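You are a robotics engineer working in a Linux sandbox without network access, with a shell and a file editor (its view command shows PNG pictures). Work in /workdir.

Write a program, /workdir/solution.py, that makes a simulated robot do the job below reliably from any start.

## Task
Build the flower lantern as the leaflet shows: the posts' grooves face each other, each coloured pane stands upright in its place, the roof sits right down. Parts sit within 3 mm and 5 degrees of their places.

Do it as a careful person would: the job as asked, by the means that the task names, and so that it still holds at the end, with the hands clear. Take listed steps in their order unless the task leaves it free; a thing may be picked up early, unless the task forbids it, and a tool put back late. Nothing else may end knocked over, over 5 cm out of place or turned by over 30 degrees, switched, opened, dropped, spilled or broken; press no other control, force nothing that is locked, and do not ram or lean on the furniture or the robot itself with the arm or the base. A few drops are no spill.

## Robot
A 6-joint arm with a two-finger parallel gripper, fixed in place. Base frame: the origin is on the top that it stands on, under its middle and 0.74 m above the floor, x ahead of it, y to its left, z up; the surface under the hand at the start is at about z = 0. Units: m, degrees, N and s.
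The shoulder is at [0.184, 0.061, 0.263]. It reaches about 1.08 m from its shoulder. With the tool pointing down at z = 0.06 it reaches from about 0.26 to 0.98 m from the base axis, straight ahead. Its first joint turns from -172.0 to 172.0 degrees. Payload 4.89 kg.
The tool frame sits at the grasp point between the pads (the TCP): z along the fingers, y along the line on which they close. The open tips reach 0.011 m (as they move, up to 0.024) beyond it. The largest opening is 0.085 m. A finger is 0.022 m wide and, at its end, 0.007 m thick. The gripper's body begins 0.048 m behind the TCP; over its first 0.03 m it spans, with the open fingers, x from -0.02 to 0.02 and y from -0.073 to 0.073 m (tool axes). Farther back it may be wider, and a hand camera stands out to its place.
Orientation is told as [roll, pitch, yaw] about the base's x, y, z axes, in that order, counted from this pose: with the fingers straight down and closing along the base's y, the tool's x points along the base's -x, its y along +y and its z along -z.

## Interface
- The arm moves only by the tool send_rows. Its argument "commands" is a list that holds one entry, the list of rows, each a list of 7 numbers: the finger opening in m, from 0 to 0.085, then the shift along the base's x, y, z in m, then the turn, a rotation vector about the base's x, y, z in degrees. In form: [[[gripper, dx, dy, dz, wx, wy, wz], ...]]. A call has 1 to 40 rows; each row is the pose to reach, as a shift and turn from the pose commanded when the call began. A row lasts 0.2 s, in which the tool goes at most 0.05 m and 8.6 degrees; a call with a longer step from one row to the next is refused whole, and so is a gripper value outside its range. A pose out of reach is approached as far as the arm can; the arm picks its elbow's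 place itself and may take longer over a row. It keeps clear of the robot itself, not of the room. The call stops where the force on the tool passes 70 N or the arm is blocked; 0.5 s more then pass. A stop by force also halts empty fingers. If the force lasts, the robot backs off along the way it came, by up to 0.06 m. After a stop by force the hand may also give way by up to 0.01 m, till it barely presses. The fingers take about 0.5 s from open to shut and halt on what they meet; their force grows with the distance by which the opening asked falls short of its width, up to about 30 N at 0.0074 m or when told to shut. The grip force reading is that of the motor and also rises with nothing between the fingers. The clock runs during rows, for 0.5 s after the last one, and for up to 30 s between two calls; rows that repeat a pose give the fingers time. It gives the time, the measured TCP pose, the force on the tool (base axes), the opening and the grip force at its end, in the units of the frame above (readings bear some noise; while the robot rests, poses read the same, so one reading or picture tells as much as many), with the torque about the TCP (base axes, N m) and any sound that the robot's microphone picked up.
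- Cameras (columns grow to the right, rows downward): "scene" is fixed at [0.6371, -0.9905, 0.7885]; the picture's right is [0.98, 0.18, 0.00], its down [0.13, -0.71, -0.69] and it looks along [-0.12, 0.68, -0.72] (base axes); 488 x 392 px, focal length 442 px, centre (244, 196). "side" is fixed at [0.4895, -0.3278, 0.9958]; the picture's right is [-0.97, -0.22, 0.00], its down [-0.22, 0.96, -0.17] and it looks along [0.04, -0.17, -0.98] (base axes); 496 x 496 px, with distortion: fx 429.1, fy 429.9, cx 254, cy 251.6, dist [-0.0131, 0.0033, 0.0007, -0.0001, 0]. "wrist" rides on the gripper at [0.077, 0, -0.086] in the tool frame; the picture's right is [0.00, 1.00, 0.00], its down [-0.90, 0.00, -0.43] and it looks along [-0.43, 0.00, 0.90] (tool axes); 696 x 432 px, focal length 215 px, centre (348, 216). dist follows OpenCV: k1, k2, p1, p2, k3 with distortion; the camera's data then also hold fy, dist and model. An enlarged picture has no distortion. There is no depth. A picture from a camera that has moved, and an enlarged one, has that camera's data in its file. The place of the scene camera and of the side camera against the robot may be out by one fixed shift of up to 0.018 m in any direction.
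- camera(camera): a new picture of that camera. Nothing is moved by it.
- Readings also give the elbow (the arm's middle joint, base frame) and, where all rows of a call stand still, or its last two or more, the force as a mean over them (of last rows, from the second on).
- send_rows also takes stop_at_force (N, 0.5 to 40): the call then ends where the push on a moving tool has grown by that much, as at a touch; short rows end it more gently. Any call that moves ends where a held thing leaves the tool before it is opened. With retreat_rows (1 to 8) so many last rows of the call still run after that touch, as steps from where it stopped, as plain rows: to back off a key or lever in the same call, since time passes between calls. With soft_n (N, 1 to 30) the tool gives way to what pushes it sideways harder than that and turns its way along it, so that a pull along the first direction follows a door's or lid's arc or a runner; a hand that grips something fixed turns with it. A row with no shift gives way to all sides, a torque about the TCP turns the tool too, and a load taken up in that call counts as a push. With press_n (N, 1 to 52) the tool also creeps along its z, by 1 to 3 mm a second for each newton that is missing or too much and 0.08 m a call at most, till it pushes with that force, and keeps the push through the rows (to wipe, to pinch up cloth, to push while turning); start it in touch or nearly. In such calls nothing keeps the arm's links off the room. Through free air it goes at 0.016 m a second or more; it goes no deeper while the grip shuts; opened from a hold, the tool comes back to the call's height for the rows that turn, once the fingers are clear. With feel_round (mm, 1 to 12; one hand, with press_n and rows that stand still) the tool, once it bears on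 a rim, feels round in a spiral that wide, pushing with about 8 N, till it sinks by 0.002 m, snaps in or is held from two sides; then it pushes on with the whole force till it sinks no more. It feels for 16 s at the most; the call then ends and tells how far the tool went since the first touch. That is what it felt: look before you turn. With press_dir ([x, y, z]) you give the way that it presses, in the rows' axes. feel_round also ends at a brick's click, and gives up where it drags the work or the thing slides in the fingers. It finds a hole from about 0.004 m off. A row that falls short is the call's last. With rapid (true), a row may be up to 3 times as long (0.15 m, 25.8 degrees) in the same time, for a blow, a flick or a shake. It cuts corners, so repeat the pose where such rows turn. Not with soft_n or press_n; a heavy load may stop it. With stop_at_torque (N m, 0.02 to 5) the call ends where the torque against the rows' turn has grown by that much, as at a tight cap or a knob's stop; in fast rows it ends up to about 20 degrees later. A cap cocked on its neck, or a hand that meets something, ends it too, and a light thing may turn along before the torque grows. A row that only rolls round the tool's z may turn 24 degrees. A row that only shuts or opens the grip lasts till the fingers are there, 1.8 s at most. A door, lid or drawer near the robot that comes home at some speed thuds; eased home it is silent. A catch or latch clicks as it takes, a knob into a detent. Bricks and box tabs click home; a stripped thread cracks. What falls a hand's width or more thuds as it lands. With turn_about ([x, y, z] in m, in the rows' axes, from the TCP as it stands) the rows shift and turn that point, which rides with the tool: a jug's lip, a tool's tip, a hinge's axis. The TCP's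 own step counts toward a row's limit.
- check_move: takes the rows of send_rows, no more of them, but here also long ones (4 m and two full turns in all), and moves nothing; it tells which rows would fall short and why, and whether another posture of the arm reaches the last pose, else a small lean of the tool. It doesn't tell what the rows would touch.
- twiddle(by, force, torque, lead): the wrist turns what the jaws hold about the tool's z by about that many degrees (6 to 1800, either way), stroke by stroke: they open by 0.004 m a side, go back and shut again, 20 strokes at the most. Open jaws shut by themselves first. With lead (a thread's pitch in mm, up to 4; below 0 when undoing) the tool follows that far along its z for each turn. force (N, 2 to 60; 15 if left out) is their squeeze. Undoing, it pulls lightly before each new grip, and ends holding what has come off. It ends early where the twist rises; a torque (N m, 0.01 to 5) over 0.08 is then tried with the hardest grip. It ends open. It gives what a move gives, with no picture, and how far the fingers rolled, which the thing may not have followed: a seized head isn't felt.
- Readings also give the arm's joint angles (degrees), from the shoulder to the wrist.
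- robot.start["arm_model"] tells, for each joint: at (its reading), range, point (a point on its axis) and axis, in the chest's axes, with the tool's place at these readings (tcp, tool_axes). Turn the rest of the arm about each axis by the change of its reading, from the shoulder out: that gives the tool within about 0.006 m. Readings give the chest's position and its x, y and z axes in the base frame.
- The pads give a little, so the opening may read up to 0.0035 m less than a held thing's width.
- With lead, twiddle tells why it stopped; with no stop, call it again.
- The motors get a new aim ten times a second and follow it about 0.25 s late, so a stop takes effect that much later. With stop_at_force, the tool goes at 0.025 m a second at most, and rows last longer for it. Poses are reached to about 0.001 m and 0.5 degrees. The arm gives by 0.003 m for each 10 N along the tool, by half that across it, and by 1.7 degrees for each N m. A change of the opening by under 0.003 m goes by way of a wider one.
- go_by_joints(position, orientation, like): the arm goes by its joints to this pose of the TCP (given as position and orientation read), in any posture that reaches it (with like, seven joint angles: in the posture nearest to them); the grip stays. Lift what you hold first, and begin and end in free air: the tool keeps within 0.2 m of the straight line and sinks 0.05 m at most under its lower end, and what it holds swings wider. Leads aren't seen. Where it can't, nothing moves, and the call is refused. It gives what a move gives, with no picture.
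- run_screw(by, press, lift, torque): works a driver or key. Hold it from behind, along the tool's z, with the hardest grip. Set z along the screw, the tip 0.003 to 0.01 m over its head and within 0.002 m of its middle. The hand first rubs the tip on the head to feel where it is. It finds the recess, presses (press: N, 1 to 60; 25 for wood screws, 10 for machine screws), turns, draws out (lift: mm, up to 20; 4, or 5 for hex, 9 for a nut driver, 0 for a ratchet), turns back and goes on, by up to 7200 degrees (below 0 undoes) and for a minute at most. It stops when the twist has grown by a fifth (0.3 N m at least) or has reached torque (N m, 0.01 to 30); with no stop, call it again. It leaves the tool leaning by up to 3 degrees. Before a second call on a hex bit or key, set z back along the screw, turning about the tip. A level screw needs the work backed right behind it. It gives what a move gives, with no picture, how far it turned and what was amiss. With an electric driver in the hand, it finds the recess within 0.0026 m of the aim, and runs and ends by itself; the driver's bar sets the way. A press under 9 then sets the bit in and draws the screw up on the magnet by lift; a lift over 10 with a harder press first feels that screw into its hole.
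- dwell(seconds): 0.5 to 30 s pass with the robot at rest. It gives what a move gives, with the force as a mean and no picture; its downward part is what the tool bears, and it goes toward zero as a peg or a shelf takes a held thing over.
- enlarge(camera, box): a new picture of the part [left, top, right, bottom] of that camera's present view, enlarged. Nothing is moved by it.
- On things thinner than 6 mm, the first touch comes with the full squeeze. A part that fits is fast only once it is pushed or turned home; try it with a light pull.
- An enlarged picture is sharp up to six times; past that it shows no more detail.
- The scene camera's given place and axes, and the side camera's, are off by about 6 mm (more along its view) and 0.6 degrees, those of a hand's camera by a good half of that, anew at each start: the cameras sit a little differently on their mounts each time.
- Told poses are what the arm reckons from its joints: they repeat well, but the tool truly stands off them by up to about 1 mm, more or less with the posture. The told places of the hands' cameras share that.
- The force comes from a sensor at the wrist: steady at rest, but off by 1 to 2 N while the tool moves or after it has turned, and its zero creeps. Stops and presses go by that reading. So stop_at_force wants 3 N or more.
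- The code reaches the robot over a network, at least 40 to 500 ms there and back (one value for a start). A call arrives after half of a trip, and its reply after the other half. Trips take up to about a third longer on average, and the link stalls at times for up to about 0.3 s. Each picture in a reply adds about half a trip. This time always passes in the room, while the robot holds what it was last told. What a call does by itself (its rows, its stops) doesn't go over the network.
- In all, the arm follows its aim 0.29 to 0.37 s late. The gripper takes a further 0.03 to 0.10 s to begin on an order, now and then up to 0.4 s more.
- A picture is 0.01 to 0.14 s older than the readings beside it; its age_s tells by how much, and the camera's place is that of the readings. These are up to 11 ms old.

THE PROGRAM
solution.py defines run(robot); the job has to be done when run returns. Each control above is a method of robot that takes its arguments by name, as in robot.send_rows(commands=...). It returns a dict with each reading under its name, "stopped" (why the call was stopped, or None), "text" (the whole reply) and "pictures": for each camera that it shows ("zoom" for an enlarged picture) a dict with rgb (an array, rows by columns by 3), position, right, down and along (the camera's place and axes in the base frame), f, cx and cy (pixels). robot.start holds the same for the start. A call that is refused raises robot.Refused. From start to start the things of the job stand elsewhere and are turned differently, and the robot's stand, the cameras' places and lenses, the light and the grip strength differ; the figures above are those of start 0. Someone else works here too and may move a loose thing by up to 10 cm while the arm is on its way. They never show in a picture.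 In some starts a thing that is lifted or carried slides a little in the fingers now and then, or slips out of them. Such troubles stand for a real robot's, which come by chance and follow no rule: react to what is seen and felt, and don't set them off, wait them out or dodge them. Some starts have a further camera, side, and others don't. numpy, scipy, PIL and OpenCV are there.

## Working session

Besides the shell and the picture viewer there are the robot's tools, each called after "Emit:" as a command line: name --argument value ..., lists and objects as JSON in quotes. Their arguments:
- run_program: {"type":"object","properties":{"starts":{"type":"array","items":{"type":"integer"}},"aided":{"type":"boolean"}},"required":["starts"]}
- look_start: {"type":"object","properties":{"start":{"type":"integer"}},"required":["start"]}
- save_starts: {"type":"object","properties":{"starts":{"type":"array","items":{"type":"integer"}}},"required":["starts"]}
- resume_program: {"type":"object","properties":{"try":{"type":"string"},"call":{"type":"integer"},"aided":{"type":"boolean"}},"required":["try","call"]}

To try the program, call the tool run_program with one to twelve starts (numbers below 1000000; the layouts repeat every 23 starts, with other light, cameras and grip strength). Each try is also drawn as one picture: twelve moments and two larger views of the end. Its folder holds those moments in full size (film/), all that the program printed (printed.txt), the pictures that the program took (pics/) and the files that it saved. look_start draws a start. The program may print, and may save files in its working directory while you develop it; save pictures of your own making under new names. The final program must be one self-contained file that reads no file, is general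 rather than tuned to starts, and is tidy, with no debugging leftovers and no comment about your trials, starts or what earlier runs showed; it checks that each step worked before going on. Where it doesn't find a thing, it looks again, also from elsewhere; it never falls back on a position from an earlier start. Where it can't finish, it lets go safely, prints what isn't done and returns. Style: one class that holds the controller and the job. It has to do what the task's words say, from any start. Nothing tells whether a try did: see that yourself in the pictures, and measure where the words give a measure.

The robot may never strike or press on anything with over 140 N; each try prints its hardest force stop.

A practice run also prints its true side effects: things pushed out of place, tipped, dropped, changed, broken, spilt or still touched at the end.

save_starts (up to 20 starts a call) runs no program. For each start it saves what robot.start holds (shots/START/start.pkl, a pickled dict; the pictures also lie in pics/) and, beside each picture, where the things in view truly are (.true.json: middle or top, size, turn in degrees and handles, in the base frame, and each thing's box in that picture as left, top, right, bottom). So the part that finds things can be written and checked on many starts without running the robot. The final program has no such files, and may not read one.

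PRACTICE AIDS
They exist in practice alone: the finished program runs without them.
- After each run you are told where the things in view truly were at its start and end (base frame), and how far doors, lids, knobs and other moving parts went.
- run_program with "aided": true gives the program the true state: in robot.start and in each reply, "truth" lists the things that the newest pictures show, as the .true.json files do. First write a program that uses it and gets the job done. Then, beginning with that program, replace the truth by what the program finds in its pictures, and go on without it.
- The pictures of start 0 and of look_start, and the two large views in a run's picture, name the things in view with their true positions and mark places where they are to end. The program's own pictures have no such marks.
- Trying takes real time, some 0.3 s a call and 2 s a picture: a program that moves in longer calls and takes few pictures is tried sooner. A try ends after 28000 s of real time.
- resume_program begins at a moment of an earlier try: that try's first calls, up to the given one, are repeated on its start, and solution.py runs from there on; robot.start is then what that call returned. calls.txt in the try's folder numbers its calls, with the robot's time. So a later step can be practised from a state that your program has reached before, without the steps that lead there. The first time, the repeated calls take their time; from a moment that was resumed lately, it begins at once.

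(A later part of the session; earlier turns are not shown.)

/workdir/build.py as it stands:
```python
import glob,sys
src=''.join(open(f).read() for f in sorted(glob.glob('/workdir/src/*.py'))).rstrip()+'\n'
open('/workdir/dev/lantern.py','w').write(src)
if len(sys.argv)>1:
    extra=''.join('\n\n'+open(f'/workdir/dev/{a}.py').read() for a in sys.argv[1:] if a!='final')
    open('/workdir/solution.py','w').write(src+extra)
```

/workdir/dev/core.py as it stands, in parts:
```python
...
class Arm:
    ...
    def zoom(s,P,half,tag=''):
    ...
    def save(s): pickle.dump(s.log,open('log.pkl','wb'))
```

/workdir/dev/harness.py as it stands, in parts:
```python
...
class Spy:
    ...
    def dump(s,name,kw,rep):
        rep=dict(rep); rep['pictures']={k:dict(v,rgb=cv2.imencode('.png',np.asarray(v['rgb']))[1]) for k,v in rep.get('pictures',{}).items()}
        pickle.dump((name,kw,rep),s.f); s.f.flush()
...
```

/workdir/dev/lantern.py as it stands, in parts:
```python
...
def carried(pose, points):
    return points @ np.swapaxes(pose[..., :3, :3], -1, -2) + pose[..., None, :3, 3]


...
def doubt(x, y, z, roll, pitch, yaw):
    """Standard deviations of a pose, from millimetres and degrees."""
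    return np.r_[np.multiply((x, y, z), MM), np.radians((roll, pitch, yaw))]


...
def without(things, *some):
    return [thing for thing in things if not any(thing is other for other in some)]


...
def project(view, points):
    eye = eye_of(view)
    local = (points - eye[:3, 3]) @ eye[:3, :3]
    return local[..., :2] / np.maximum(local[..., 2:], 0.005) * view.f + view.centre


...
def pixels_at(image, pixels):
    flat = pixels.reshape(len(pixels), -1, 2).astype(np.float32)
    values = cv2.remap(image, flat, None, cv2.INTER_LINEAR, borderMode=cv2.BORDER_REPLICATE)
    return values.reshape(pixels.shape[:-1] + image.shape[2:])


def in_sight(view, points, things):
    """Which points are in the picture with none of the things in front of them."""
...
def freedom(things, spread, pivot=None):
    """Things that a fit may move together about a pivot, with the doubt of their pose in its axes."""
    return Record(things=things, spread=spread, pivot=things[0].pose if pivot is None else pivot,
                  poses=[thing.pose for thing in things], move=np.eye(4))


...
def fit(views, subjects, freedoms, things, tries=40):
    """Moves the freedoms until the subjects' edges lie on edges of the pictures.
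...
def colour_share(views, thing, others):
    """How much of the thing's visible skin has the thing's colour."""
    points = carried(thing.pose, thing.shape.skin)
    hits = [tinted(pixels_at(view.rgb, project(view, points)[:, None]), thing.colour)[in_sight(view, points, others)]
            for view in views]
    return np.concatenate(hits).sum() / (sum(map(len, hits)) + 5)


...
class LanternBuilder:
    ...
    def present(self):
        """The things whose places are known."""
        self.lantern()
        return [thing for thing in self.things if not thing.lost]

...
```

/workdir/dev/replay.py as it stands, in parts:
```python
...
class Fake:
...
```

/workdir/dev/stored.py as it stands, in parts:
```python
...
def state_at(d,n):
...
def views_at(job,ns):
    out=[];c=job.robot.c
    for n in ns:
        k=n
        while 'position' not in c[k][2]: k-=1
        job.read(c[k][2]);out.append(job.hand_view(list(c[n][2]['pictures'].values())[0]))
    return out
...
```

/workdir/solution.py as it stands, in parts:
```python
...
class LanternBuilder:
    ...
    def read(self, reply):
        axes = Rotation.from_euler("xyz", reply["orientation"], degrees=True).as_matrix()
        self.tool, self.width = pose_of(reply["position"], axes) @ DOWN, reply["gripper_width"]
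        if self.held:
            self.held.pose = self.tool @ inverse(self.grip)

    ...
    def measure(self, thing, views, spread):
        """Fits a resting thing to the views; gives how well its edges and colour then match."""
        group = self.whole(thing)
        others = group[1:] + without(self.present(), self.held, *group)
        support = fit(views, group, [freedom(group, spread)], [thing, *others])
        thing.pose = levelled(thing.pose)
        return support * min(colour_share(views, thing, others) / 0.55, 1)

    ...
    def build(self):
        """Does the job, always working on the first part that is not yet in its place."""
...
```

Emit:
run_program --starts '[365,366,367,368,369,370,371,372,373,374,375,376]'

```text
start 365: the program ran to its end; ended at 440 s after 307 calls; force stops 0; side effects: none; picture: runs/029_start365/film.png
truly, at the start (base frame, m): lantern post middle [0.371, -0.287, 0.08], turned 45.0 degrees; lantern post middle [0.413, -0.33, 0.08], turned -45.0 degrees; lantern post middle [0.416, -0.241, 0.08], turned -135.0 degrees; lantern post middle [0.459, -0.284, 0.08], turned 135.0 degrees; pink flower pane middle [0.752, -0.528, 0.067], turned -45.0 degrees; yellow flower pane middle [0.675, -0.605, 0.067], turned -45.0 degrees; green flower pane middle [0.791, -0.489, 0.067], turned -45.0 degrees; blue flower pane middle [0.713, -0.566, 0.067], turned -45.0 degrees; battery candle middle [0.783, -0.403, 0.033], turned -12.0 degrees; lantern roof middle [0.552, -0.24, 0.038], turned -45.0 degrees; lantern leaflet middle [0.786, -0.188, 0.133], turned -45.0 degrees
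truly, at the end (base frame, m): lantern post middle [0.562, -0.489, 0.095], turned 45.0 degrees; lantern post middle [0.501, -0.428, 0.095], turned -45.0 degrees; lantern post middle [0.561, -0.368, 0.095], turned -135.0 degrees; lantern post middle [0.622, -0.428, 0.095], turned 135.0 degrees; pink flower pane middle [0.531, -0.459, 0.098], turned -45.0 degrees; yellow flower pane middle [0.592, -0.459, 0.098], turned -135.0 degrees; green flower pane middle [0.591, -0.398, 0.098], turned -45.0 degrees; blue flower pane middle [0.531, -0.398, 0.098], turned -135.0 degrees; battery candle middle [0.561, -0.429, 0.067], turned -72.0 degrees; lantern roof middle [0.561, -0.429, 0.182], turned -45.0 degrees; lantern base middle [0.561, -0.429, 0.029], turned -45.0 degrees; lantern work board middle [0.6, -0.39, 0.017], turned -45.0 degrees
The lantern is built.

start 366: the program ran to its end; ended at 556 s after 306 calls; force stops 0; side effects: none; picture: runs/029_start366/film.png
truly, at the start (base frame, m): lantern post middle [0.335, -0.252, 0.08], turned 45.0 degrees; lantern post middle [0.378, -0.294, 0.08], turned -45.0 degrees; lantern post middle [0.381, -0.206, 0.08], turned -135.0 degrees; lantern post middle [0.424, -0.248, 0.08], turned 135.0 degrees; pink flower pane middle [0.717, -0.492, 0.067], turned -45.0 degrees; yellow flower pane middle [0.639, -0.57, 0.067], turned -45.0 degrees; green flower pane middle [0.756, -0.453, 0.067], turned -45.0 degrees; blue flower pane middle [0.678, -0.531, 0.067], turned -45.0 degrees; battery candle middle [0.496, -0.565, 0.024], turned -136.0 degrees; lantern roof middle [0.474, -0.165, 0.038], turned -124.0 degrees; lantern base middle [0.526, -0.393, 0.029], turned -45.0 degrees; lantern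 work board middle [0.565, -0.354, 0.017], turned -45.0 degrees; lantern leaflet middle [0.759, -0.155, 0.133], turned -44.0 degrees
truly, at the end (base frame, m): lantern post middle [0.526, -0.454, 0.095], turned 45.0 degrees; lantern post middle [0.465, -0.393, 0.095], turned -45.0 degrees; lantern post middle [0.526, -0.332, 0.095], turned -135.0 degrees; lantern post middle [0.587, -0.394, 0.095], turned 135.0 degrees; pink flower pane middle [0.496, -0.424, 0.098], turned -45.0 degrees; yellow flower pane middle [0.557, -0.424, 0.098], turned -135.0 degrees; green flower pane middle [0.557, -0.363, 0.098], turned -45.0 degrees; blue flower pane middle [0.496, -0.363, 0.098], turned -135.0 degrees; battery candle middle [0.526, -0.394, 0.067], turned -136.0 degrees; lantern roof middle [0.526, -0.393, 0.182], turned -135.0 degrees; lantern base middle [0.526, -0.393, 0.029], turned -45.0 degrees; lantern work board middle [0.565, -0.354, 0.017], turned -45.0 degrees
The lantern is built.

start 367: the program ran to its end; ended at 510 s after 317 calls; force stops 0; side effects: none; picture: runs/029_start367/film.png
truly, at the start (base frame, m): lantern post middle [0.335, -0.393, 0.08], turned 45.0 degrees; lantern post middle [0.378, -0.436, 0.08], turned -45.0 degrees; lantern post middle [0.381, -0.347, 0.08], turned -135.0 degrees; lantern post middle [0.424, -0.39, 0.08], turned 135.0 degrees; pink flower pane middle [0.717, -0.634, 0.067], turned -45.0 degrees; yellow flower pane middle [0.639, -0.711, 0.067], turned -45.0 degrees; green flower pane middle [0.756, -0.595, 0.067], turned -45.0 degrees; blue flower pane middle [0.678, -0.672, 0.067], turned -45.0 degrees; battery candle middle [0.682, -0.542, 0.033], turned -29.0 degrees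; lantern roof middle [0.517, -0.346, 0.038], turned -45.0 degrees; lantern leaflet middle [0.745, -0.289, 0.133], turned -46.0 degrees
truly, at the end (base frame, m): lantern post middle [0.526, -0.596, 0.095], turned 45.0 degrees; lantern post middle [0.465, -0.534, 0.095], turned -45.0 degrees; lantern post middle [0.526, -0.474, 0.095], turned -135.0 degrees; lantern post middle [0.587, -0.534, 0.095], turned 135.0 degrees; pink flower pane middle [0.496, -0.565, 0.098], turned -45.0 degrees; yellow flower pane middle [0.557, -0.564, 0.098], turned -135.0 degrees; green flower pane middle [0.556, -0.504, 0.098], turned -45.0 degrees; blue flower pane middle [0.496, -0.504, 0.098], turned -135.0 degrees; battery candle middle [0.526, -0.534, 0.067], turned -29.0 degrees; lantern roof middle [0.527, -0.535, 0.182], turned -45.0 degrees; lantern base middle [0.526, -0.534, 0.029], turned -45.0 degrees; lantern work board middle [0.565, -0.495, 0.017], turned -45.0 degrees
The lantern is built.

start 368: the program ran to its end; ended at 556 s after 332 calls; force stops 0; side effects: none; picture: runs/029_start368/film.png
truly, at the start (base frame, m): lantern post middle [0.371, -0.287, 0.08], turned 45.0 degrees; lantern post middle [0.413, -0.33, 0.08], turned -45.0 degrees; lantern post middle [0.416, -0.241, 0.08], turned -135.0 degrees; lantern post middle [0.459, -0.284, 0.08], turned 135.0 degrees; pink flower pane middle [0.752, -0.528, 0.067], turned -45.0 degrees; yellow flower pane middle [0.675, -0.605, 0.067], turned -45.0 degrees; green flower pane middle [0.791, -0.489, 0.067], turned -45.0 degrees; blue flower pane middle [0.713, -0.566, 0.067], turned -45.0 degrees; battery candle middle [0.517, -0.609, 0.024], turned 115.0 degrees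; lantern roof middle [0.552, -0.24, 0.038], turned -45.0 degrees; lantern base middle [0.561, -0.429, 0.029], turned -45.0 degrees; lantern work board middle [0.6, -0.39, 0.017], turned -45.0 degrees
truly, at the end (base frame, m): lantern post middle [0.561, -0.489, 0.095], turned 45.0 degrees; lantern post middle [0.501, -0.428, 0.095], turned -45.0 degrees; lantern post middle [0.562, -0.368, 0.095], turned -135.0 degrees; lantern post middle [0.622, -0.429, 0.095], turned 135.0 degrees; pink flower pane middle [0.531, -0.458, 0.098], turned -45.0 degrees; yellow flower pane middle [0.592, -0.458, 0.098], turned -135.0 degrees; green flower pane middle [0.592, -0.398, 0.098], turned -45.0 degrees; blue flower pane middle [0.531, -0.398, 0.098], turned -135.0 degrees; battery candle middle [0.561, -0.428, 0.067], turned 115.0 degrees; lantern roof middle [0.562, -0.428, 0.182], turned -45.0 degrees; lantern base middle [0.561, -0.429, 0.029], turned -45.0 degrees; lantern work board middle [0.6, -0.39, 0.017], turned -45.0 degrees; lantern leaflet middle [0.856, -0.251, 0.133], turned -45.0 degrees
roof: it is no longer where it was
The lantern is built.

start 369: the program ran to its end; ended at 481 s after 337 calls; force stops 0; side effects: none; picture: runs/029_start369/film.png
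truly, at the start (base frame, m): lantern post middle [0.264, -0.393, 0.08], turned 45.0 degrees; lantern post middle [0.307, -0.436, 0.08], turned -45.0 degrees; lantern post middle [0.31, -0.347, 0.08], turned -135.0 degrees; lantern post middle [0.353, -0.39, 0.08], turned 135.0 degrees; pink flower pane middle [0.646, -0.634, 0.067], turned -45.0 degrees; yellow flower pane middle [0.568, -0.711, 0.067], turned -45.0 degrees; green flower pane middle [0.685, -0.595, 0.067], turned -45.0 degrees; blue flower pane middle [0.607, -0.672, 0.067], turned -45.0 degrees; battery candle middle [0.384, -0.726, 0.024], turned 63.0 degrees; lantern roof middle [0.446, -0.346, 0.038], turned -45.0 degrees
truly, at the end (base frame, m): lantern post middle [0.455, -0.596, 0.095], turned 45.0 degrees; lantern post middle [0.395, -0.535, 0.095], turned -45.0 degrees; lantern post middle [0.455, -0.474, 0.095], turned -135.0 degrees; lantern post middle [0.516, -0.535, 0.095], turned 135.0 degrees; pink flower pane middle [0.425, -0.565, 0.098], turned -45.0 degrees; yellow flower pane middle [0.486, -0.565, 0.098], turned -135.0 degrees; green flower pane middle [0.486, -0.504, 0.098], turned -45.0 degrees; blue flower pane middle [0.425, -0.504, 0.098], turned -135.0 degrees; battery candle middle [0.456, -0.535, 0.067], turned 63.0 degrees; lantern roof middle [0.456, -0.535, 0.182], turned -45.0 degrees; lantern base middle [0.455, -0.535, 0.029], turned -45.0 degrees; lantern work board middle [0.494, -0.496, 0.017], turned -45.0 degrees; lantern leaflet middle [0.683, -0.304, 0.133], turned -46.0 degrees
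roof: it is no longer where it was
The lantern is built.

start 370: the program ran to its end; ended at 531 s after 306 calls; force stops 0; side effects: none; picture: runs/029_start370/film.png
truly, at the start (base frame, m): lantern post middle [0.264, -0.393, 0.08], turned 45.0 degrees; lantern post middle [0.307, -0.436, 0.08], turned -45.0 degrees; lantern post middle [0.31, -0.347, 0.08], turned -135.0 degrees; lantern post middle [0.353, -0.39, 0.08], turned 135.0 degrees; pink flower pane middle [0.646, -0.634, 0.067], turned -45.0 degrees; yellow flower pane middle [0.568, -0.711, 0.067], turned -45.0 degrees; green flower pane middle [0.685, -0.595, 0.067], turned -45.0 degrees; blue flower pane middle [0.607, -0.672, 0.067], turned -45.0 degrees; battery candle middle [0.62, -0.476, 0.033], turned -87.0 degrees; lantern roof middle [0.446, -0.346, 0.038], turned -45.0 degrees; lantern base middle [0.455, -0.535, 0.029], turned -45.0 degrees; lantern work board middle [0.494, -0.496, 0.017], turned -45.0 degrees; lantern leaflet middle [0.715, -0.324, 0.133], turned -47.0 degrees
truly, at the end (base frame, m): lantern post middle [0.456, -0.595, 0.095], turned 45.0 degrees; lantern post middle [0.395, -0.534, 0.095], turned -45.0 degrees; lantern post middle [0.456, -0.474, 0.095], turned -135.0 degrees; lantern post middle [0.517, -0.534, 0.095], turned 135.0 degrees; pink flower pane middle [0.425, -0.564, 0.098], turned -45.0 degrees; yellow flower pane middle [0.487, -0.564, 0.098], turned -134.0 degrees; green flower pane middle [0.486, -0.503, 0.098], turned -45.0 degrees; blue flower pane middle [0.426, -0.503, 0.098], turned -135.0 degrees; battery candle middle [0.456, -0.534, 0.067], turned -87.0 degrees; lantern roof middle [0.456, -0.534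, 0.182], turned -45.0 degrees; lantern base middle [0.456, -0.534, 0.029], turned -45.0 degrees; lantern work board middle [0.495, -0.495, 0.017], turned -45.0 degrees; lantern leaflet middle [0.715, -0.324, 0.133], turned -47.0 degrees
The lantern is built.

start 371: the program ran to its end; ended at 480 s after 306 calls; force stops 0; side effects: none; picture: runs/029_start371/film.png
truly, at the start (base frame, m): lantern post middle [0.3, -0.358, 0.08], turned 45.0 degrees; lantern post middle [0.342, -0.4, 0.08], turned -45.0 degrees; lantern post middle [0.346, -0.312, 0.08], turned -135.0 degrees; lantern post middle [0.388, -0.354, 0.08], turned 135.0 degrees; pink flower pane middle [0.682, -0.598, 0.067], turned -45.0 degrees; yellow flower pane middle [0.604, -0.676, 0.067], turned -45.0 degrees; green flower pane middle [0.721, -0.559, 0.067], turned -45.0 degrees; blue flower pane middle [0.643, -0.637, 0.067], turned -45.0 degrees; battery candle middle [0.534, -0.663, 0.033], turned -76.0 degrees; lantern roof middle [0.482, -0.31, 0.038], turned -45.0 degrees; lantern base middle [0.491, -0.499, 0.029], turned -45.0 degrees; lantern work board middle [0.53, -0.46, 0.017], turned -45.0 degrees
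truly, at the end (base frame, m): lantern post middle [0.491, -0.56, 0.095], turned 45.0 degrees; lantern post middle [0.43, -0.499, 0.095], turned -45.0 degrees; lantern post middle [0.491, -0.438, 0.095], turned -135.0 degrees; lantern post middle [0.552, -0.499, 0.095], turned 135.0 degrees; pink flower pane middle [0.461, -0.529, 0.098], turned -45.0 degrees; yellow flower pane middle [0.522, -0.529, 0.098], turned -135.0 degrees; green flower pane middle [0.522, -0.469, 0.098], turned -45.0 degrees; blue flower pane middle [0.461, -0.469, 0.098], turned -135.0 degrees; battery candle middle [0.491, -0.499, 0.067], turned -76.0 degrees; lantern roof middle [0.492, -0.499, 0.182], turned -45.0 degrees; lantern base middle [0.491, -0.499, 0.029], turned -45.0 degrees; lantern work board middle [0.53, -0.46, 0.017], turned -45.0 degrees
The lantern is built.

start 372: the program ran to its end; ended at 479 s after 317 calls; force stops 0; side effects: none; picture: runs/029_start372/film.png
truly, at the start (base frame, m): lantern post middle [0.335, -0.322, 0.08], turned 45.0 degrees; lantern post middle [0.378, -0.365, 0.08], turned -45.0 degrees; lantern post middle [0.381, -0.276, 0.08], turned -135.0 degrees; lantern post middle [0.424, -0.319, 0.08], turned 135.0 degrees; pink flower pane middle [0.717, -0.563, 0.067], turned -45.0 degrees; yellow flower pane middle [0.639, -0.641, 0.067], turned -45.0 degrees; green flower pane middle [0.756, -0.524, 0.067], turned -45.0 degrees; blue flower pane middle [0.678, -0.602, 0.067], turned -45.0 degrees; battery candle middle [0.414, -0.626, 0.024], turned -138.0 degrees; lantern roof middle [0.517, -0.275, 0.038], turned -45.0 degrees
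truly, at the end (base frame, m): lantern post middle [0.526, -0.525, 0.095], turned 45.0 degrees; lantern post middle [0.465, -0.464, 0.095], turned -45.0 degrees; lantern post middle [0.526, -0.403, 0.095], turned -135.0 degrees; lantern post middle [0.587, -0.464, 0.095], turned 135.0 degrees; pink flower pane middle [0.495, -0.495, 0.098], turned -45.0 degrees; yellow flower pane middle [0.557, -0.494, 0.098], turned -135.0 degrees; green flower pane middle [0.557, -0.434, 0.098], turned -45.0 degrees; blue flower pane middle [0.496, -0.434, 0.098], turned -135.0 degrees; battery candle middle [0.526, -0.465, 0.067], turned -138.0 degrees; lantern roof middle [0.526, -0.464, 0.182], turned -45.0 degrees; lantern base middle [0.526, -0.464, 0.029], turned -45.0 degrees; lantern work board middle [0.565, -0.425, 0.017], turned -45.0 degrees
The lantern is built.

start 373: the program ran to its end; ended at 654 s after 448 calls; force stops 0; side effects: none; picture: runs/029_start373/film.png
truly, at the start (base frame, m): lantern post middle [0.3, -0.358, 0.08], turned 45.0 degrees; lantern post middle [0.342, -0.4, 0.08], turned -45.0 degrees; lantern post middle [0.346, -0.312, 0.08], turned -135.0 degrees; lantern post middle [0.388, -0.354, 0.08], turned 135.0 degrees; pink flower pane middle [0.682, -0.598, 0.067], turned -45.0 degrees; yellow flower pane middle [0.604, -0.676, 0.067], turned -45.0 degrees; green flower pane middle [0.721, -0.559, 0.067], turned -45.0 degrees; blue flower pane middle [0.643, -0.637, 0.067], turned -45.0 degrees; battery candle middle [0.347, -0.71, 0.024], turned -130.0 degrees; lantern roof middle [0.482, -0.31, 0.038], turned -45.0 degrees; lantern base middle [0.491, -0.499, 0.029], turned -45.0 degrees
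truly, at the end (base frame, m): lantern post middle [0.491, -0.56, 0.095], turned 45.0 degrees; lantern post middle [0.43, -0.499, 0.095], turned -45.0 degrees; lantern post middle [0.491, -0.438, 0.095], turned -135.0 degrees; lantern post middle [0.552, -0.499, 0.095], turned 135.0 degrees; pink flower pane middle [0.46, -0.529, 0.098], turned -45.0 degrees; yellow flower pane middle [0.521, -0.53, 0.098], turned -135.0 degrees; green flower pane middle [0.521, -0.469, 0.098], turned -45.0 degrees; blue flower pane middle [0.46, -0.469, 0.098], turned -135.0 degrees; battery candle middle [0.491, -0.499, 0.067], turned -130.0 degrees; lantern roof middle [0.491, -0.499, 0.182], turned -45.0 degrees; lantern base middle [0.491, -0.499, 0.029], turned -45.0 degrees; lantern work board middle [0.53, -0.46, 0.017], turned -45.0 degrees
candle: it is no longer where it was
candle: it is no longer where it was
candle: it is no longer where it was
candle: it is no longer where it was
candle: it is no longer where it was
candle: it is no longer where it was
candle: it is no longer where it was
candle: it is no longer where it was
The lantern is built.

start 374: the program ran to its end; ended at 507 s after 335 calls; force stops 0; side effects: none; picture: runs/029_start374/film.png
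truly, at the start (base frame, m): lantern post middle [0.371, -0.287, 0.08], turned 45.0 degrees; lantern post middle [0.413, -0.33, 0.08], turned -45.0 degrees; lantern post middle [0.416, -0.241, 0.08], turned -135.0 degrees; lantern post middle [0.459, -0.284, 0.08], turned 135.0 degrees; pink flower pane middle [0.752, -0.528, 0.067], turned -45.0 degrees; yellow flower pane middle [0.675, -0.605, 0.067], turned -45.0 degrees; green flower pane middle [0.791, -0.489, 0.067], turned -45.0 degrees; blue flower pane middle [0.713, -0.566, 0.067], turned -45.0 degrees; battery candle middle [0.787, -0.617, 0.033], turned 0.0 degrees; lantern roof middle [0.552, -0.24, 0.038], turned -45.0 degrees
truly, at the end (base frame, m): lantern post middle [0.561, -0.489, 0.095], turned 45.0 degrees; lantern post middle [0.5, -0.429, 0.095], turned -45.0 degrees; lantern post middle [0.561, -0.368, 0.095], turned -135.0 degrees; lantern post middle [0.622, -0.429, 0.095], turned 135.0 degrees; pink flower pane middle [0.53, -0.459, 0.098], turned -45.0 degrees; yellow flower pane middle [0.592, -0.459, 0.098], turned -135.0 degrees; green flower pane middle [0.592, -0.398, 0.098], turned -45.0 degrees; blue flower pane middle [0.531, -0.399, 0.098], turned -135.0 degrees; battery candle middle [0.561, -0.429, 0.067], turned -1.0 degrees; lantern roof middle [0.561, -0.429, 0.182], turned -45.0 degrees; lantern base middle [0.561, -0.429, 0.029], turned -45.0 degrees; lantern work board middle [0.6, -0.39, 0.017], turned -45.0 degrees; lantern leaflet middle [0.777, -0.185, 0.133], turned -44.0 degrees
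roof: it slipped out of the fingers
The lantern is built.

start 375: the program ran to its end; ended at 486 s after 321 calls; force stops 0; side effects: none; picture: runs/029_start375/film.png
truly, at the start (base frame, m): lantern post middle [0.264, -0.393, 0.08], turned 45.0 degrees; lantern post middle [0.307, -0.436, 0.08], turned -45.0 degrees; lantern post middle [0.31, -0.347, 0.08], turned -135.0 degrees; lantern post middle [0.353, -0.39, 0.08], turned 135.0 degrees; pink flower pane middle [0.646, -0.634, 0.067], turned -45.0 degrees; yellow flower pane middle [0.568, -0.711, 0.067], turned -45.0 degrees; green flower pane middle [0.685, -0.595, 0.067], turned -45.0 degrees; blue flower pane middle [0.607, -0.672, 0.067], turned -45.0 degrees; battery candle middle [0.6, -0.577, 0.033], turned -45.0 degrees; lantern roof middle [0.446, -0.346, 0.038], turned -45.0 degrees; lantern base middle [0.455, -0.535, 0.029], turned -45.0 degrees; lantern work board middle [0.494, -0.496, 0.017], turned -45.0 degrees
truly, at the end (base frame, m): lantern post middle [0.455, -0.596, 0.095], turned 45.0 degrees; lantern post middle [0.394, -0.535, 0.095], turned -45.0 degrees; lantern post middle [0.456, -0.474, 0.095], turned -135.0 degrees; lantern post middle [0.516, -0.534, 0.095], turned 135.0 degrees; pink flower pane middle [0.424, -0.565, 0.098], turned -45.0 degrees; yellow flower pane middle [0.486, -0.565, 0.098], turned -135.0 degrees; green flower pane middle [0.485, -0.504, 0.098], turned -45.0 degrees; blue flower pane middle [0.425, -0.504, 0.098], turned -135.0 degrees; battery candle middle [0.455, -0.535, 0.067], turned -45.0 degrees; lantern roof middle [0.455, -0.535, 0.182], turned -45.0 degrees; lantern base middle [0.455, -0.535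, 0.029], turned -45.0 degrees; lantern work board middle [0.494, -0.496, 0.017], turned -45.0 degrees; lantern leaflet middle [0.706, -0.314, 0.133], turned -46.0 degrees
The lantern is built.

start 376: the program ran to its end; ended at 583 s after 307 calls; force stops 0; side effects: none; picture: runs/029_start376/film.png
truly, at the start (base frame, m): lantern post middle [0.335, -0.252, 0.08], turned 45.0 degrees; lantern post middle [0.378, -0.294, 0.08], turned -45.0 degrees; lantern post middle [0.381, -0.206, 0.08], turned -135.0 degrees; lantern post middle [0.424, -0.248, 0.08], turned 135.0 degrees; pink flower pane middle [0.717, -0.492, 0.067], turned -45.0 degrees; yellow flower pane middle [0.639, -0.57, 0.067], turned -45.0 degrees; green flower pane middle [0.756, -0.453, 0.067], turned -45.0 degrees; blue flower pane middle [0.678, -0.531, 0.067], turned -45.0 degrees; battery candle middle [0.609, -0.635, 0.028], turned 95.0 degrees; lantern roof middle [0.517, -0.204, 0.038], turned -45.0 degrees; lantern leaflet middle [0.744, -0.136, 0.133], turned -44.0 degrees
truly, at the end (base frame, m): lantern post middle [0.526, -0.454, 0.095], turned 44.0 degrees; lantern post middle [0.465, -0.393, 0.095], turned -45.0 degrees; lantern post middle [0.526, -0.332, 0.095], turned -135.0 degrees; lantern post middle [0.587, -0.393, 0.095], turned 135.0 degrees; pink flower pane middle [0.496, -0.423, 0.098], turned -45.0 degrees; yellow flower pane middle [0.557, -0.423, 0.098], turned -135.0 degrees; green flower pane middle [0.557, -0.362, 0.098], turned -45.0 degrees; blue flower pane middle [0.496, -0.362, 0.098], turned -135.0 degrees; battery candle middle [0.525, -0.393, 0.067], turned 94.0 degrees; lantern roof middle [0.527, -0.393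, 0.182], turned -45.0 degrees; lantern base middle [0.526, -0.393, 0.029], turned -45.0 degrees; lantern work board middle [0.565, -0.354, 0.017], turned -45.0 degrees
The lantern is built.
```

View /workdir/runs/028_start359/film.png

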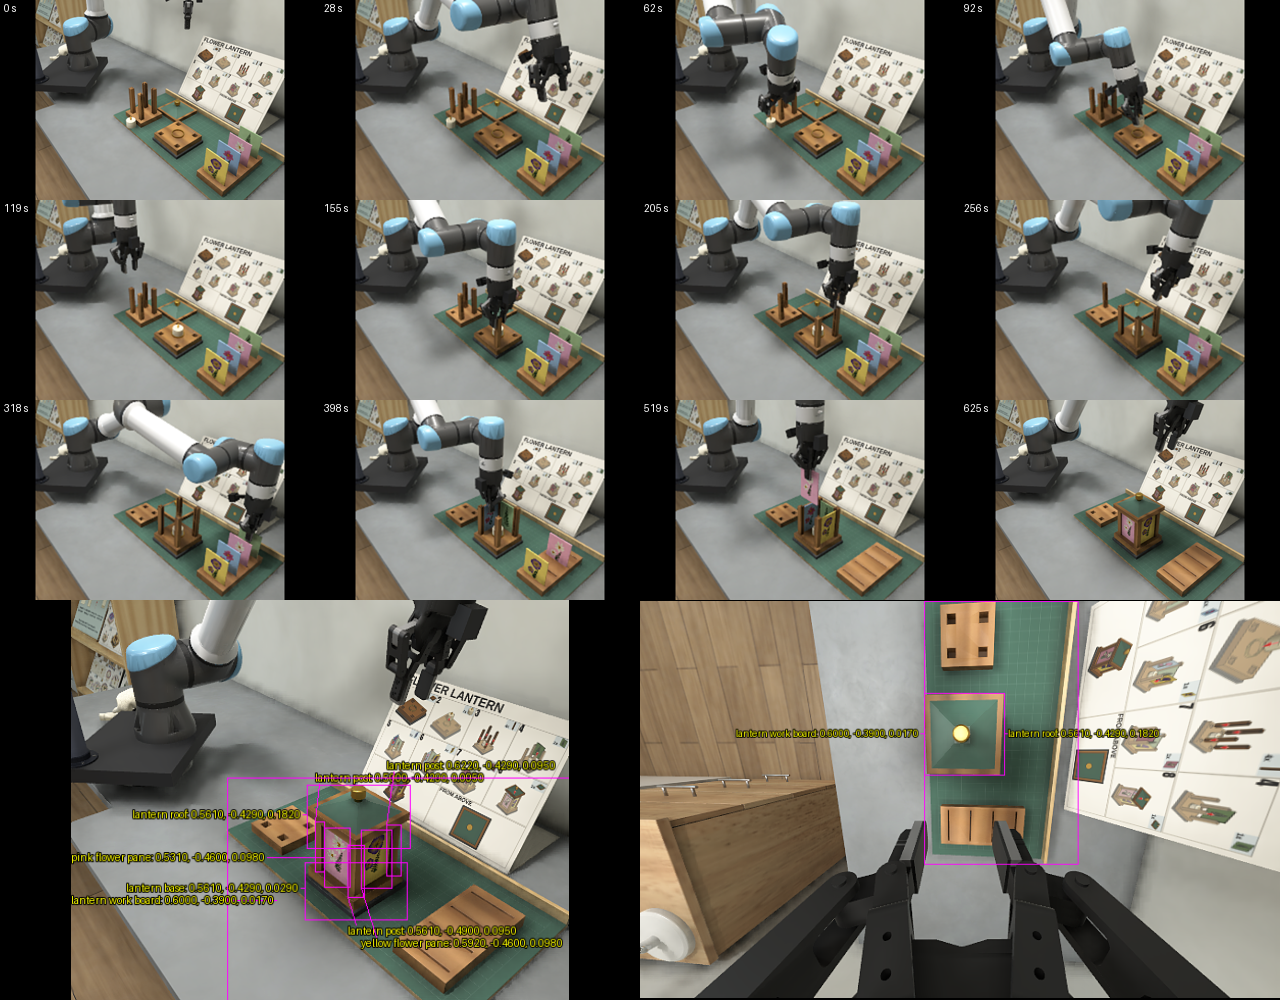

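```bash
cd /workdir; ls runs/029_start373/pics | head -60 | tr '\n' ' '; echo; sed -n 25,60p runs/029_start373/calls.txt | tr '\n' ';'; cat dev/replay.py
```

```text
000_scene.json 000_scene.png 000_side.json 000_side.png 000_wrist.json 000_wrist.png 005_scene.json 005_scene.png 006_wrist.json 006_wrist.png 008_zoom.json 008_zoom.png 010_zoom.json 010_zoom.png 013_zoom.json 013_zoom.png 016_zoom.json 016_zoom.png 018_zoom.json 018_zoom.png 021_zoom.json 021_zoom.png 023_zoom.json 023_zoom.png 026_zoom.json 026_zoom.png 028_zoom.json 028_zoom.png 031_zoom.json 031_zoom.png 033_zoom.json 033_zoom.png 036_zoom.json 036_zoom.png 038_zoom.json 038_zoom.png 041_zoom.json 041_zoom.png 043_zoom.json 043_zoom.png 045_zoom.json 045_zoom.png 048_zoom.json 048_zoom.png 051_zoom.json 051_zoom.png 053_zoom.json 053_zoom.png 055_zoom.json 055_zoom.png 058_zoom.json 058_zoom.png 061_zoom.json 061_zoom.png 063_zoom.json 063_zoom.png 066_zoom.json 066_zoom.png 068_zoom.json 068_zoom.png 
25 44.8 s enlarge;26 49.4 s send_rows;27 49.5 s enlarge;28 51.2 s send_rows;29 51.3 s enlarge;30 54.0 s send_rows;31 54.1 s enlarge;32 59.6 s send_rows;33 59.6 s enlarge;34 61.8 s send_rows;35 61.9 s enlarge;36 63.6 s send_rows;37 63.7 s enlarge;38 65.8 s send_rows;39 65.9 s enlarge;40 71.9 s send_rows;41 71.9 s enlarge;42 74.1 s send_rows;43 74.2 s enlarge;44 76.1 s send_rows;45 76.2 s enlarge;46 78.5 s send_rows;47 78.5 s enlarge;48 84.6 s send_rows;49 84.7 s enlarge;50 87.0 s send_rows;51 87.1 s enlarge;52 89.8 s send_rows;53 89.9 s enlarge;54 92.0 s send_rows;55 92.1 s enlarge;56 97.2 s send_rows;57 97.3 s enlarge;58 99.2 s send_rows;59 99.3 s enlarge;60 102.0 s send_rows;"""replay.py RUN_DIR [extra]: runs the current source against the recorded replies (pictures come as recorded)."""
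import sys,os,pickle,cv2,numpy as np
def calls(d):
    f=open(d+'/calls.pkl','rb');out=[]
    while True:
        try: n,k,r=pickle.load(f)
        except Exception: return out
        for v in r['pictures'].values(): v['rgb']=cv2.imdecode(v['rgb'],1)
        out.append((n,k,r))
class End(BaseException): pass
class Fake:
    class Refused(Exception): pass
    def __init__(s,d,stop=10**9): s.c=calls(d); s.start=s.c[0][2]; s.n=0; s.stop=stop
    def __getattr__(s,name):
        def call(**kw):
            s.n+=1
            if s.n>=len(s.c) or s.n>s.stop or s.c[s.n][0]!=name: raise End('diverged/ended at %d'%s.n)
            return s.c[s.n][2]
        return call
def replay(d,stop=10**9,extra=(),quiet=False):
    G={}
    exec(compile(open('/workdir/dev/lantern.py').read(),'/workdir/dev/lantern.py','exec'),G)
    for e in ('harness',*extra): exec(open(f'/workdir/dev/{e}.py').read(),G)
    if not quiet: G['traced']()
    job=G['LanternBuilder'](Fake(d,stop))
    for f in G['SETUP']: f(job)
    try: job.build()
    except End as e: print(e)
    return job,G
if __name__=='__main__': replay(sys.argv[1],extra=sys.argv[2:])
```

```bash
cd /workdir; cp solution.py dev/final_028.py; cat > dev/first.py <<'E'
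def only_first(job):
    stock=job.take_stock
    def f():
        stock(); job.parts=job.parts[:1]
    job.take_stock=f
SETUP.append(only_first)
E
python build.py harness first; python - <<'E'
from PIL import Image
import glob
fs=sorted(glob.glob('/workdir/runs/029_start373/pics/*zoom.png'))[10:26]
W,H=348,216
im=Image.new('RGB',(W*4,H*4))
for i,f in enumerate(fs): im.paste(Image.open(f).resize((W,H)),(i%4*W,i//4*H))
im.save('/tmp/a.png');print([f[-12:-9] for f in fs])
E
```

```text
['033', '036', '038', '041', '043', '045', '048', '051', '053', '055', '058', '061', '063', '066', '068', '071']
```

View /tmp/a.png

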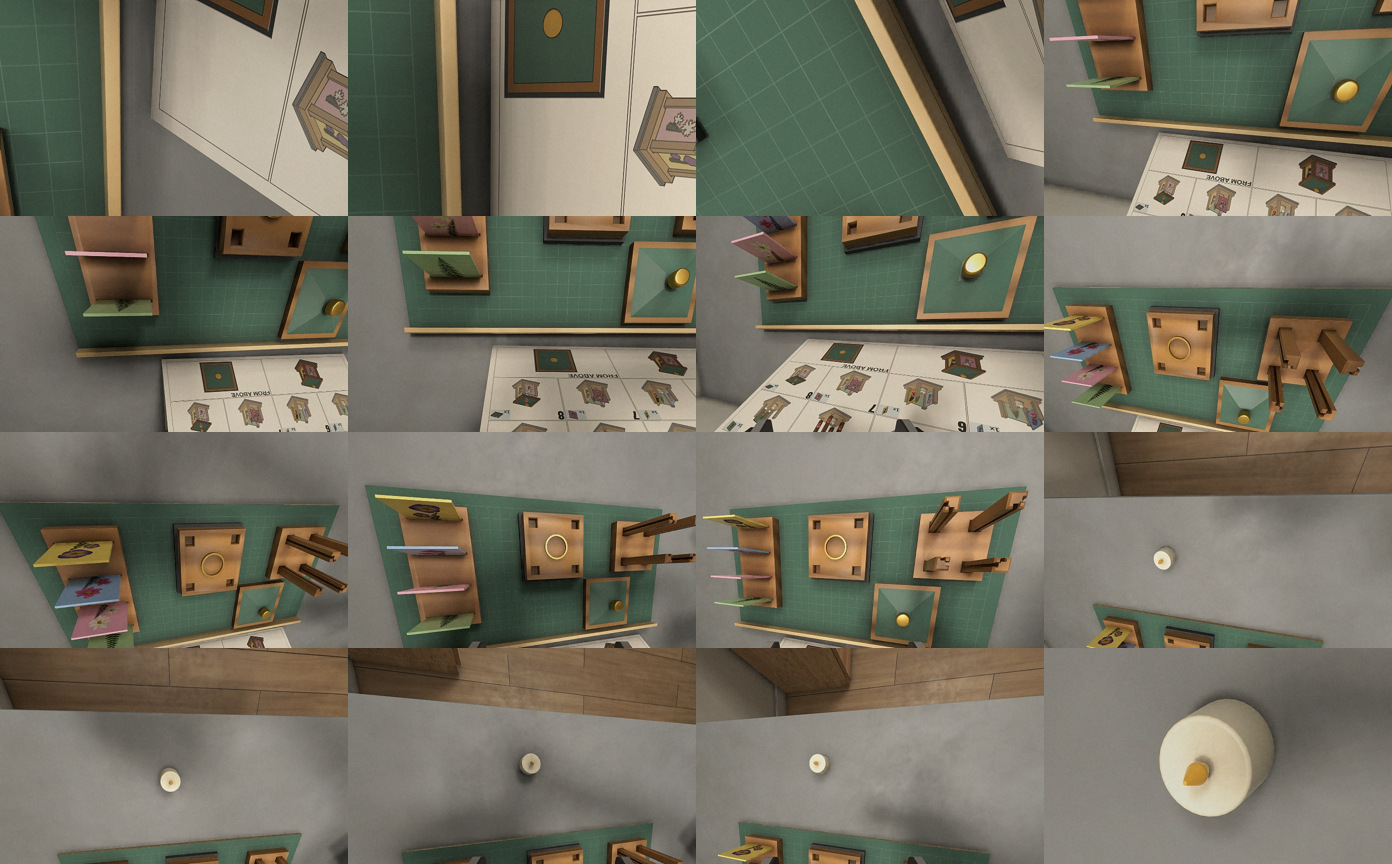

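Emit:
run_program --starts '[373]'

```text
start 373: the program ran to its end; ended at 312 s after 200 calls; force stops 0; side effects: none; picture: runs/030_start373/film.png
truly, at the start (base frame, m): lantern post middle [0.3, -0.358, 0.08], turned 45.0 degrees; lantern post middle [0.342, -0.4, 0.08], turned -45.0 degrees; lantern post middle [0.346, -0.312, 0.08], turned -135.0 degrees; lantern post middle [0.388, -0.354, 0.08], turned 135.0 degrees; pink flower pane middle [0.682, -0.598, 0.067], turned -45.0 degrees; yellow flower pane middle [0.604, -0.676, 0.067], turned -45.0 degrees; green flower pane middle [0.721, -0.559, 0.067], turned -45.0 degrees; blue flower pane middle [0.643, -0.637, 0.067], turned -45.0 degrees; battery candle middle [0.347, -0.71, 0.024], turned -130.0 degrees; lantern roof middle [0.482, -0.31, 0.038], turned -45.0 degrees; lantern base middle [0.491, -0.499, 0.029], turned -45.0 degrees
truly, at the end (base frame, m): lantern post middle [0.3, -0.358, 0.08], turned 45.0 degrees; lantern post middle [0.342, -0.4, 0.08], turned -45.0 degrees; lantern post middle [0.346, -0.312, 0.08], turned -135.0 degrees; lantern post middle [0.388, -0.354, 0.08], turned 135.0 degrees; pink flower pane middle [0.682, -0.598, 0.067], turned -45.0 degrees; yellow flower pane middle [0.604, -0.676, 0.067], turned -45.0 degrees; green flower pane middle [0.721, -0.559, 0.067], turned -45.0 degrees; blue flower pane middle [0.643, -0.637, 0.067], turned -45.0 degrees; battery candle middle [0.347, -0.71, 0.024], turned -130.0 degrees; lantern roof middle [0.482, -0.31, 0.038], turned -45.0 degrees

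candle: it is no longer where it was
candle: it is no longer where it was
Not done, because the candle could not be fitted. Still to be fitted: candle.
cpu 51
```

```bash
cd /workdir; sed -n 14,40p runs/030_start373/log.txt | cut -c1-200; cat dev/pics.py
```

```text
#25 recognise post True [-234.5  -89.1   79.4] [-0.1  0.  88.9] [0.53 0.55 0.62 0.55 0.47] 
#25 recognise post True [-236.   -25.9   79. ] [ -0.8  -1.  -91.1] [0.5  0.5  0.4  0.5  0.59] 
#31 recognise candle False [-17.3 181.2 139.5] [-6.3 13.3 -0.5] [0.09] 
#39 guesses candle 0  
#47 guesses candle 0  
#55 guesses candle 1 [  46.4 -305.2   14.5] [-0.1 -0.1 46.2] 
#61 recognise candle True [  46.7 -305.1   15. ] [-0.  -0.1  0.2] [0.71] 
#61 plan_move candle cost 1.1 w 0.038 rooms [10.  4.] pick [  0.   0. -70.] to base [ 0.  0. 15.] [0. 0. 0.] lean 0 
#63 still_there candle [  46.6 -305.2   14.9] [-0.  -0.1  0.2] [0.9 0.9] 
candle: it is no longer where it was
#73 recognise candle True [  46.8 -305.6   14.6] [-0.  -0.1  0.4] [0.72] 
#73 plan_move candle cost 1.1 w 0.038 rooms [10.  4.] pick [  0.   0. -69.] to base [ 0.  0. 15.] [0. 0. 0.] lean 0 
#75 still_there candle [  46.9 -305.4   14.8] [-0.  -0.1  0.5] [0.9 0.9] 
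candle: it is no longer where it was
#85 recognise candle True [  46.9 -305.5   14.4] [-0.  -0.1 -0.1] [0.71] 
#85 plan_move candle cost 1.1 w 0.038 rooms [10.  4.] pick [  0.   0. -70.] to base [ 0.  0. 15.] [0. 0. 0.] lean 0 
#87 still_there candle [  46.9 -305.3   14.7] [-0.  -0.1 -0. ] [0.9  0.89] 
candle: it is no longer where it was
#97 recognise candle True [  47.  -305.6   14.9] [-0.  -0.1 -0.4] [0.76] 
#97 plan_move candle cost 1.1 w 0.038 rooms [10.  4.] pick [  0.  -0. -70.] to base [ 0.  0. 15.] [0. 0. 0.] lean 0 
#99 still_there candle [  46.7 -305.2   15. ] [-0.  -0.1 -0.4] [0.89 0.88] 
candle: it is no longer where it was
#109 recognise candle True [  46.7 -305.4   15.1] [-0.  -0.1 -0.2] [0.8] 
#109 plan_move candle cost 1.1 w 0.038 rooms [10.  4.] pick [  0.  -0. -70.] to base [ 0.  0. 15.] [0. 0. 0.] lean 0 
#111 still_there candle [  46.7 -305.3   15.1] [-0.  -0.1 -0.2] [0.9  0.89] 
candle: it is no longer where it was
#121 recognise candle True [  46.7 -305.4   14.9] [-0.  -0.1 -0.5] [0.71] 
"""pics.py RUN n1 n2 ... -> /tmp/a.png"""
import sys;sys.path.insert(0,'/workdir/dev')
from show import *
from replay import *
import glob
d=sys.argv[1]
if not d.startswith('runs'): d=sorted(glob.glob('/workdir/runs/*start'+d))[-1]
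c=calls(d)
ns=[int(a) for a in sys.argv[2:]]
ims=[]
for n in ns:
    while not c[n][2]['pictures']: n-=1
    im=list(c[n][2]['pictures'].values())[0]['rgb'].copy(); cv2.putText(im,str(n),(5,25),0,.8,(255,0,0),2); ims.append(im)
sheet(ims,'/tmp/a.png',2 if len(ims)<=4 else 3,1 if len(ims)<=4 else .66)
```

```bash
cd /workdir; python dev/pics.py runs/030_start373 63 65 75 77; cat > /tmp/t3.py <<'E'
from stored import *
job=state_at('030_start373',64)
c=job.parts[0]
print(job.mount.gain)
for n in (57,59,61,63,65,77):
    v=views_at(job,[n]);pose=c.pose
    others=without(job.present(),c)
    s=fit(v,[c],[freedom([c],doubt(1.5,1.5,1.5,1,1,1))],[c,*others])
    pts=carried(c.pose,c.shape.skin);vis=in_sight(v[0],pts,others)
    rgb=pixels_at(v[0].rgb,project(v[0],pts)[:,None])[vis]
    hsv=cv2.cvtColor(np.float32(rgb/255),cv2.COLOR_RGB2HSV)[:,0]
    print(n,s,colour_share(v,c,others),vis.sum(),np.percentile(hsv,[10,50,90],axis=0).T.tolist())
    c.pose=pose
E
./p /tmp/t3.py
```

```text
[0.96 0.99 1.06]
57 0.8967249132332024 0.7800269905533064 736 [[38.98441505432129, 43.72120475769043, 55.77781105041504], [0.05839657038450241, 0.12770666182041168, 0.1826813668012619], [0.4776400327682495, 0.7437054216861725, 0.7744822800159454]]
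59 0.9070434692711152 0.8178137651821862 736 [[37.42363929748535, 39.48649024963379, 41.64495849609375], [0.1628308817744255, 0.17517419159412384, 0.21006138622760773], [0.44247767329216003, 0.6098938286304474, 0.6519259810447693]]
61 0.8180252217675941 0.06612685560053981 736 [[71.19157409667969, 111.10579299926758, 160.95551300048828], [0.019417128525674343, 0.025191957131028175, 0.03944666124880314], [0.820379912853241, 0.8318620920181274, 0.8399186134338379]]
63 0.9032272769056148 0.8245614035087719 736 [[37.45013236999512, 39.56009864807129, 41.48829650878906], [0.15701396763324738, 0.17385409772396088, 0.19834649562835693], [0.42957039177417755, 0.6376581788063049, 0.7138494551181793]]
65 0.8583352633861385 0.11470985155195682 736 [[37.049034118652344, 40.36945724487305, 43.03686332702637], [0.17850851267576218, 0.21636303514242172, 0.2662051022052765], [0.3190934956073761, 0.37293924391269684, 0.48614974319934845]]
77 0.852647510662129 0.21862348178137653 736 [[36.951210021972656, 40.44486999511719, 43.15723419189453], [0.1754937320947647, 0.2105216458439827, 0.2604949176311493], [0.346280962228775, 0.41010716557502747, 0.5461355745792389]]
```

View /tmp/a.png

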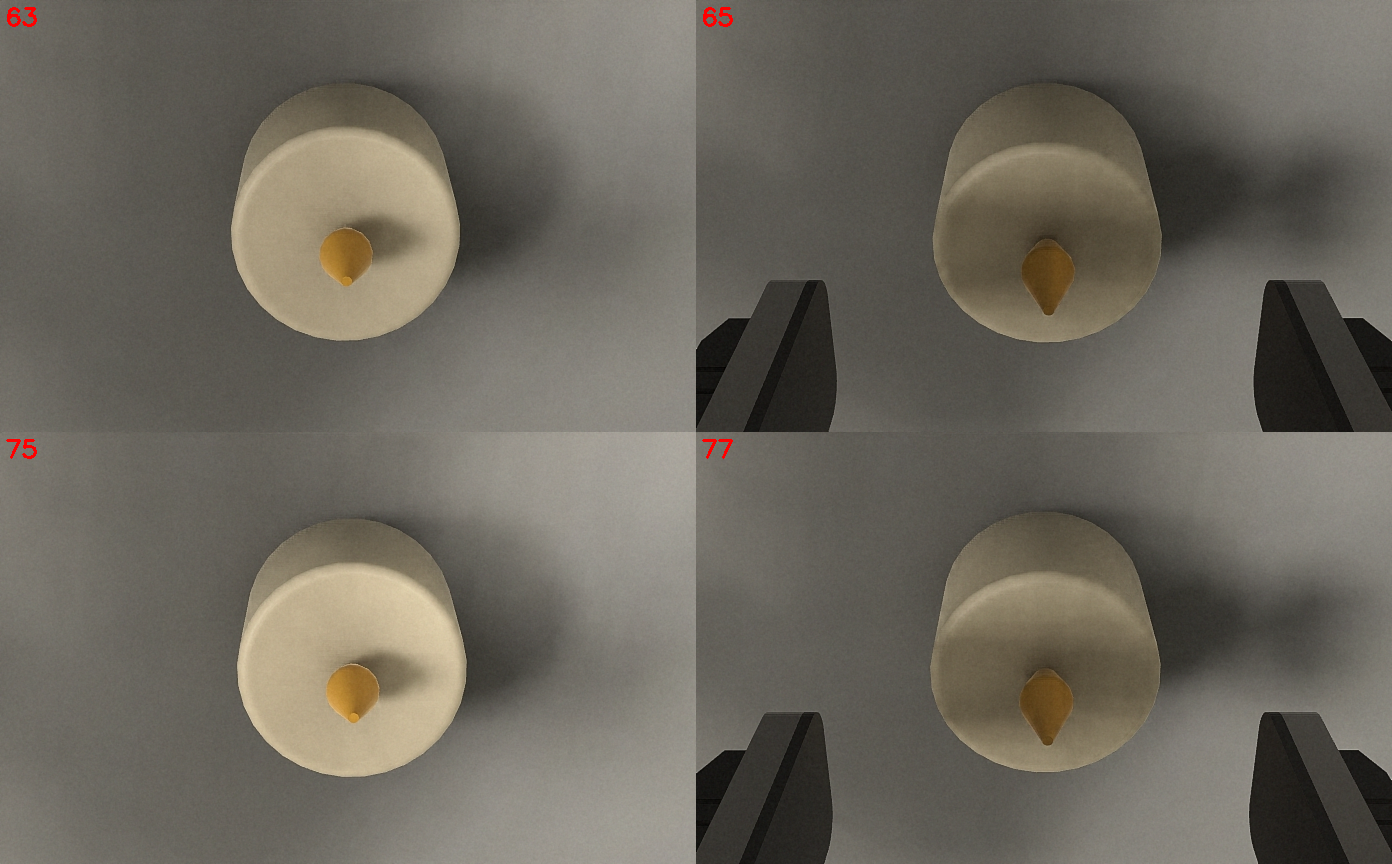

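```bash
cd /workdir; cat > dev/margins.py <<'E'
"""margins.py OUT runs..: support and colour share of every measure() call, with the HSV of the skin"""
import sys,io,contextlib,pickle,inspect,numpy as np,cv2
import replay as RP
rows=[]
for d in sys.argv[2:]:
    G={};exec(open(d+'/solution.py').read(),G)
    job=G['LanternBuilder'](RP.Fake(d))
    for f in G['SETUP']: f(job)
    last=[0]
    f0,c0=G['fit'],G['colour_share']
    def fit(*a,**k): last[0]=f0(*a,**k); return last[0]
    def share(views,thing,others):
        s=c0(views,thing,others)
        f=sys._getframe(1);names=[]
        while f and len(names)<4: names.append(f.f_code.co_name);f=f.f_back
        if names[0]=='measure':
            pts=G['carried'](thing.pose,thing.shape.skin);H=[]
            for v in views:
                rgb=G['pixels_at'](v.rgb,G['project'](v,pts)[:,None])[G['in_sight'](v,pts,others)]
                H.append(np.float16(rgb[:,0]))
            rows.append(dict(run=d[-12:],n=job.robot.n,who=names[1:],name=thing.name,kind=thing.kind,colour=thing.colour,support=last[0],share=s,rgb=H,pose=np.linalg.inv(job.board.pose)@thing.pose))
        return s
    G['fit'],G['colour_share']=fit,share
    try:
        with contextlib.redirect_stdout(io.StringIO()): job.build()
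    except RP.End as e: print(d,e)
    del job,G
    pickle.dump(rows,open(sys.argv[1],'wb'))
E
ls -d runs/02[2456]* | while read d; do [ -f $d/calls.pkl ] && echo $d; done > /tmp/list; wc -l /tmp/list
(./p dev/margins.py /tmp/m1.pkl $(sed -n '1~2p' /tmp/list) > /tmp/m1.log 2>&1 &
./p dev/margins.py /tmp/m2.pkl runs/030_start373 $(sed -n '2~2p' /tmp/list) > /tmp/m2.log 2>&1; wait); cat /tmp/m1.log /tmp/m2.log
```

```text
32 /tmp/list
```

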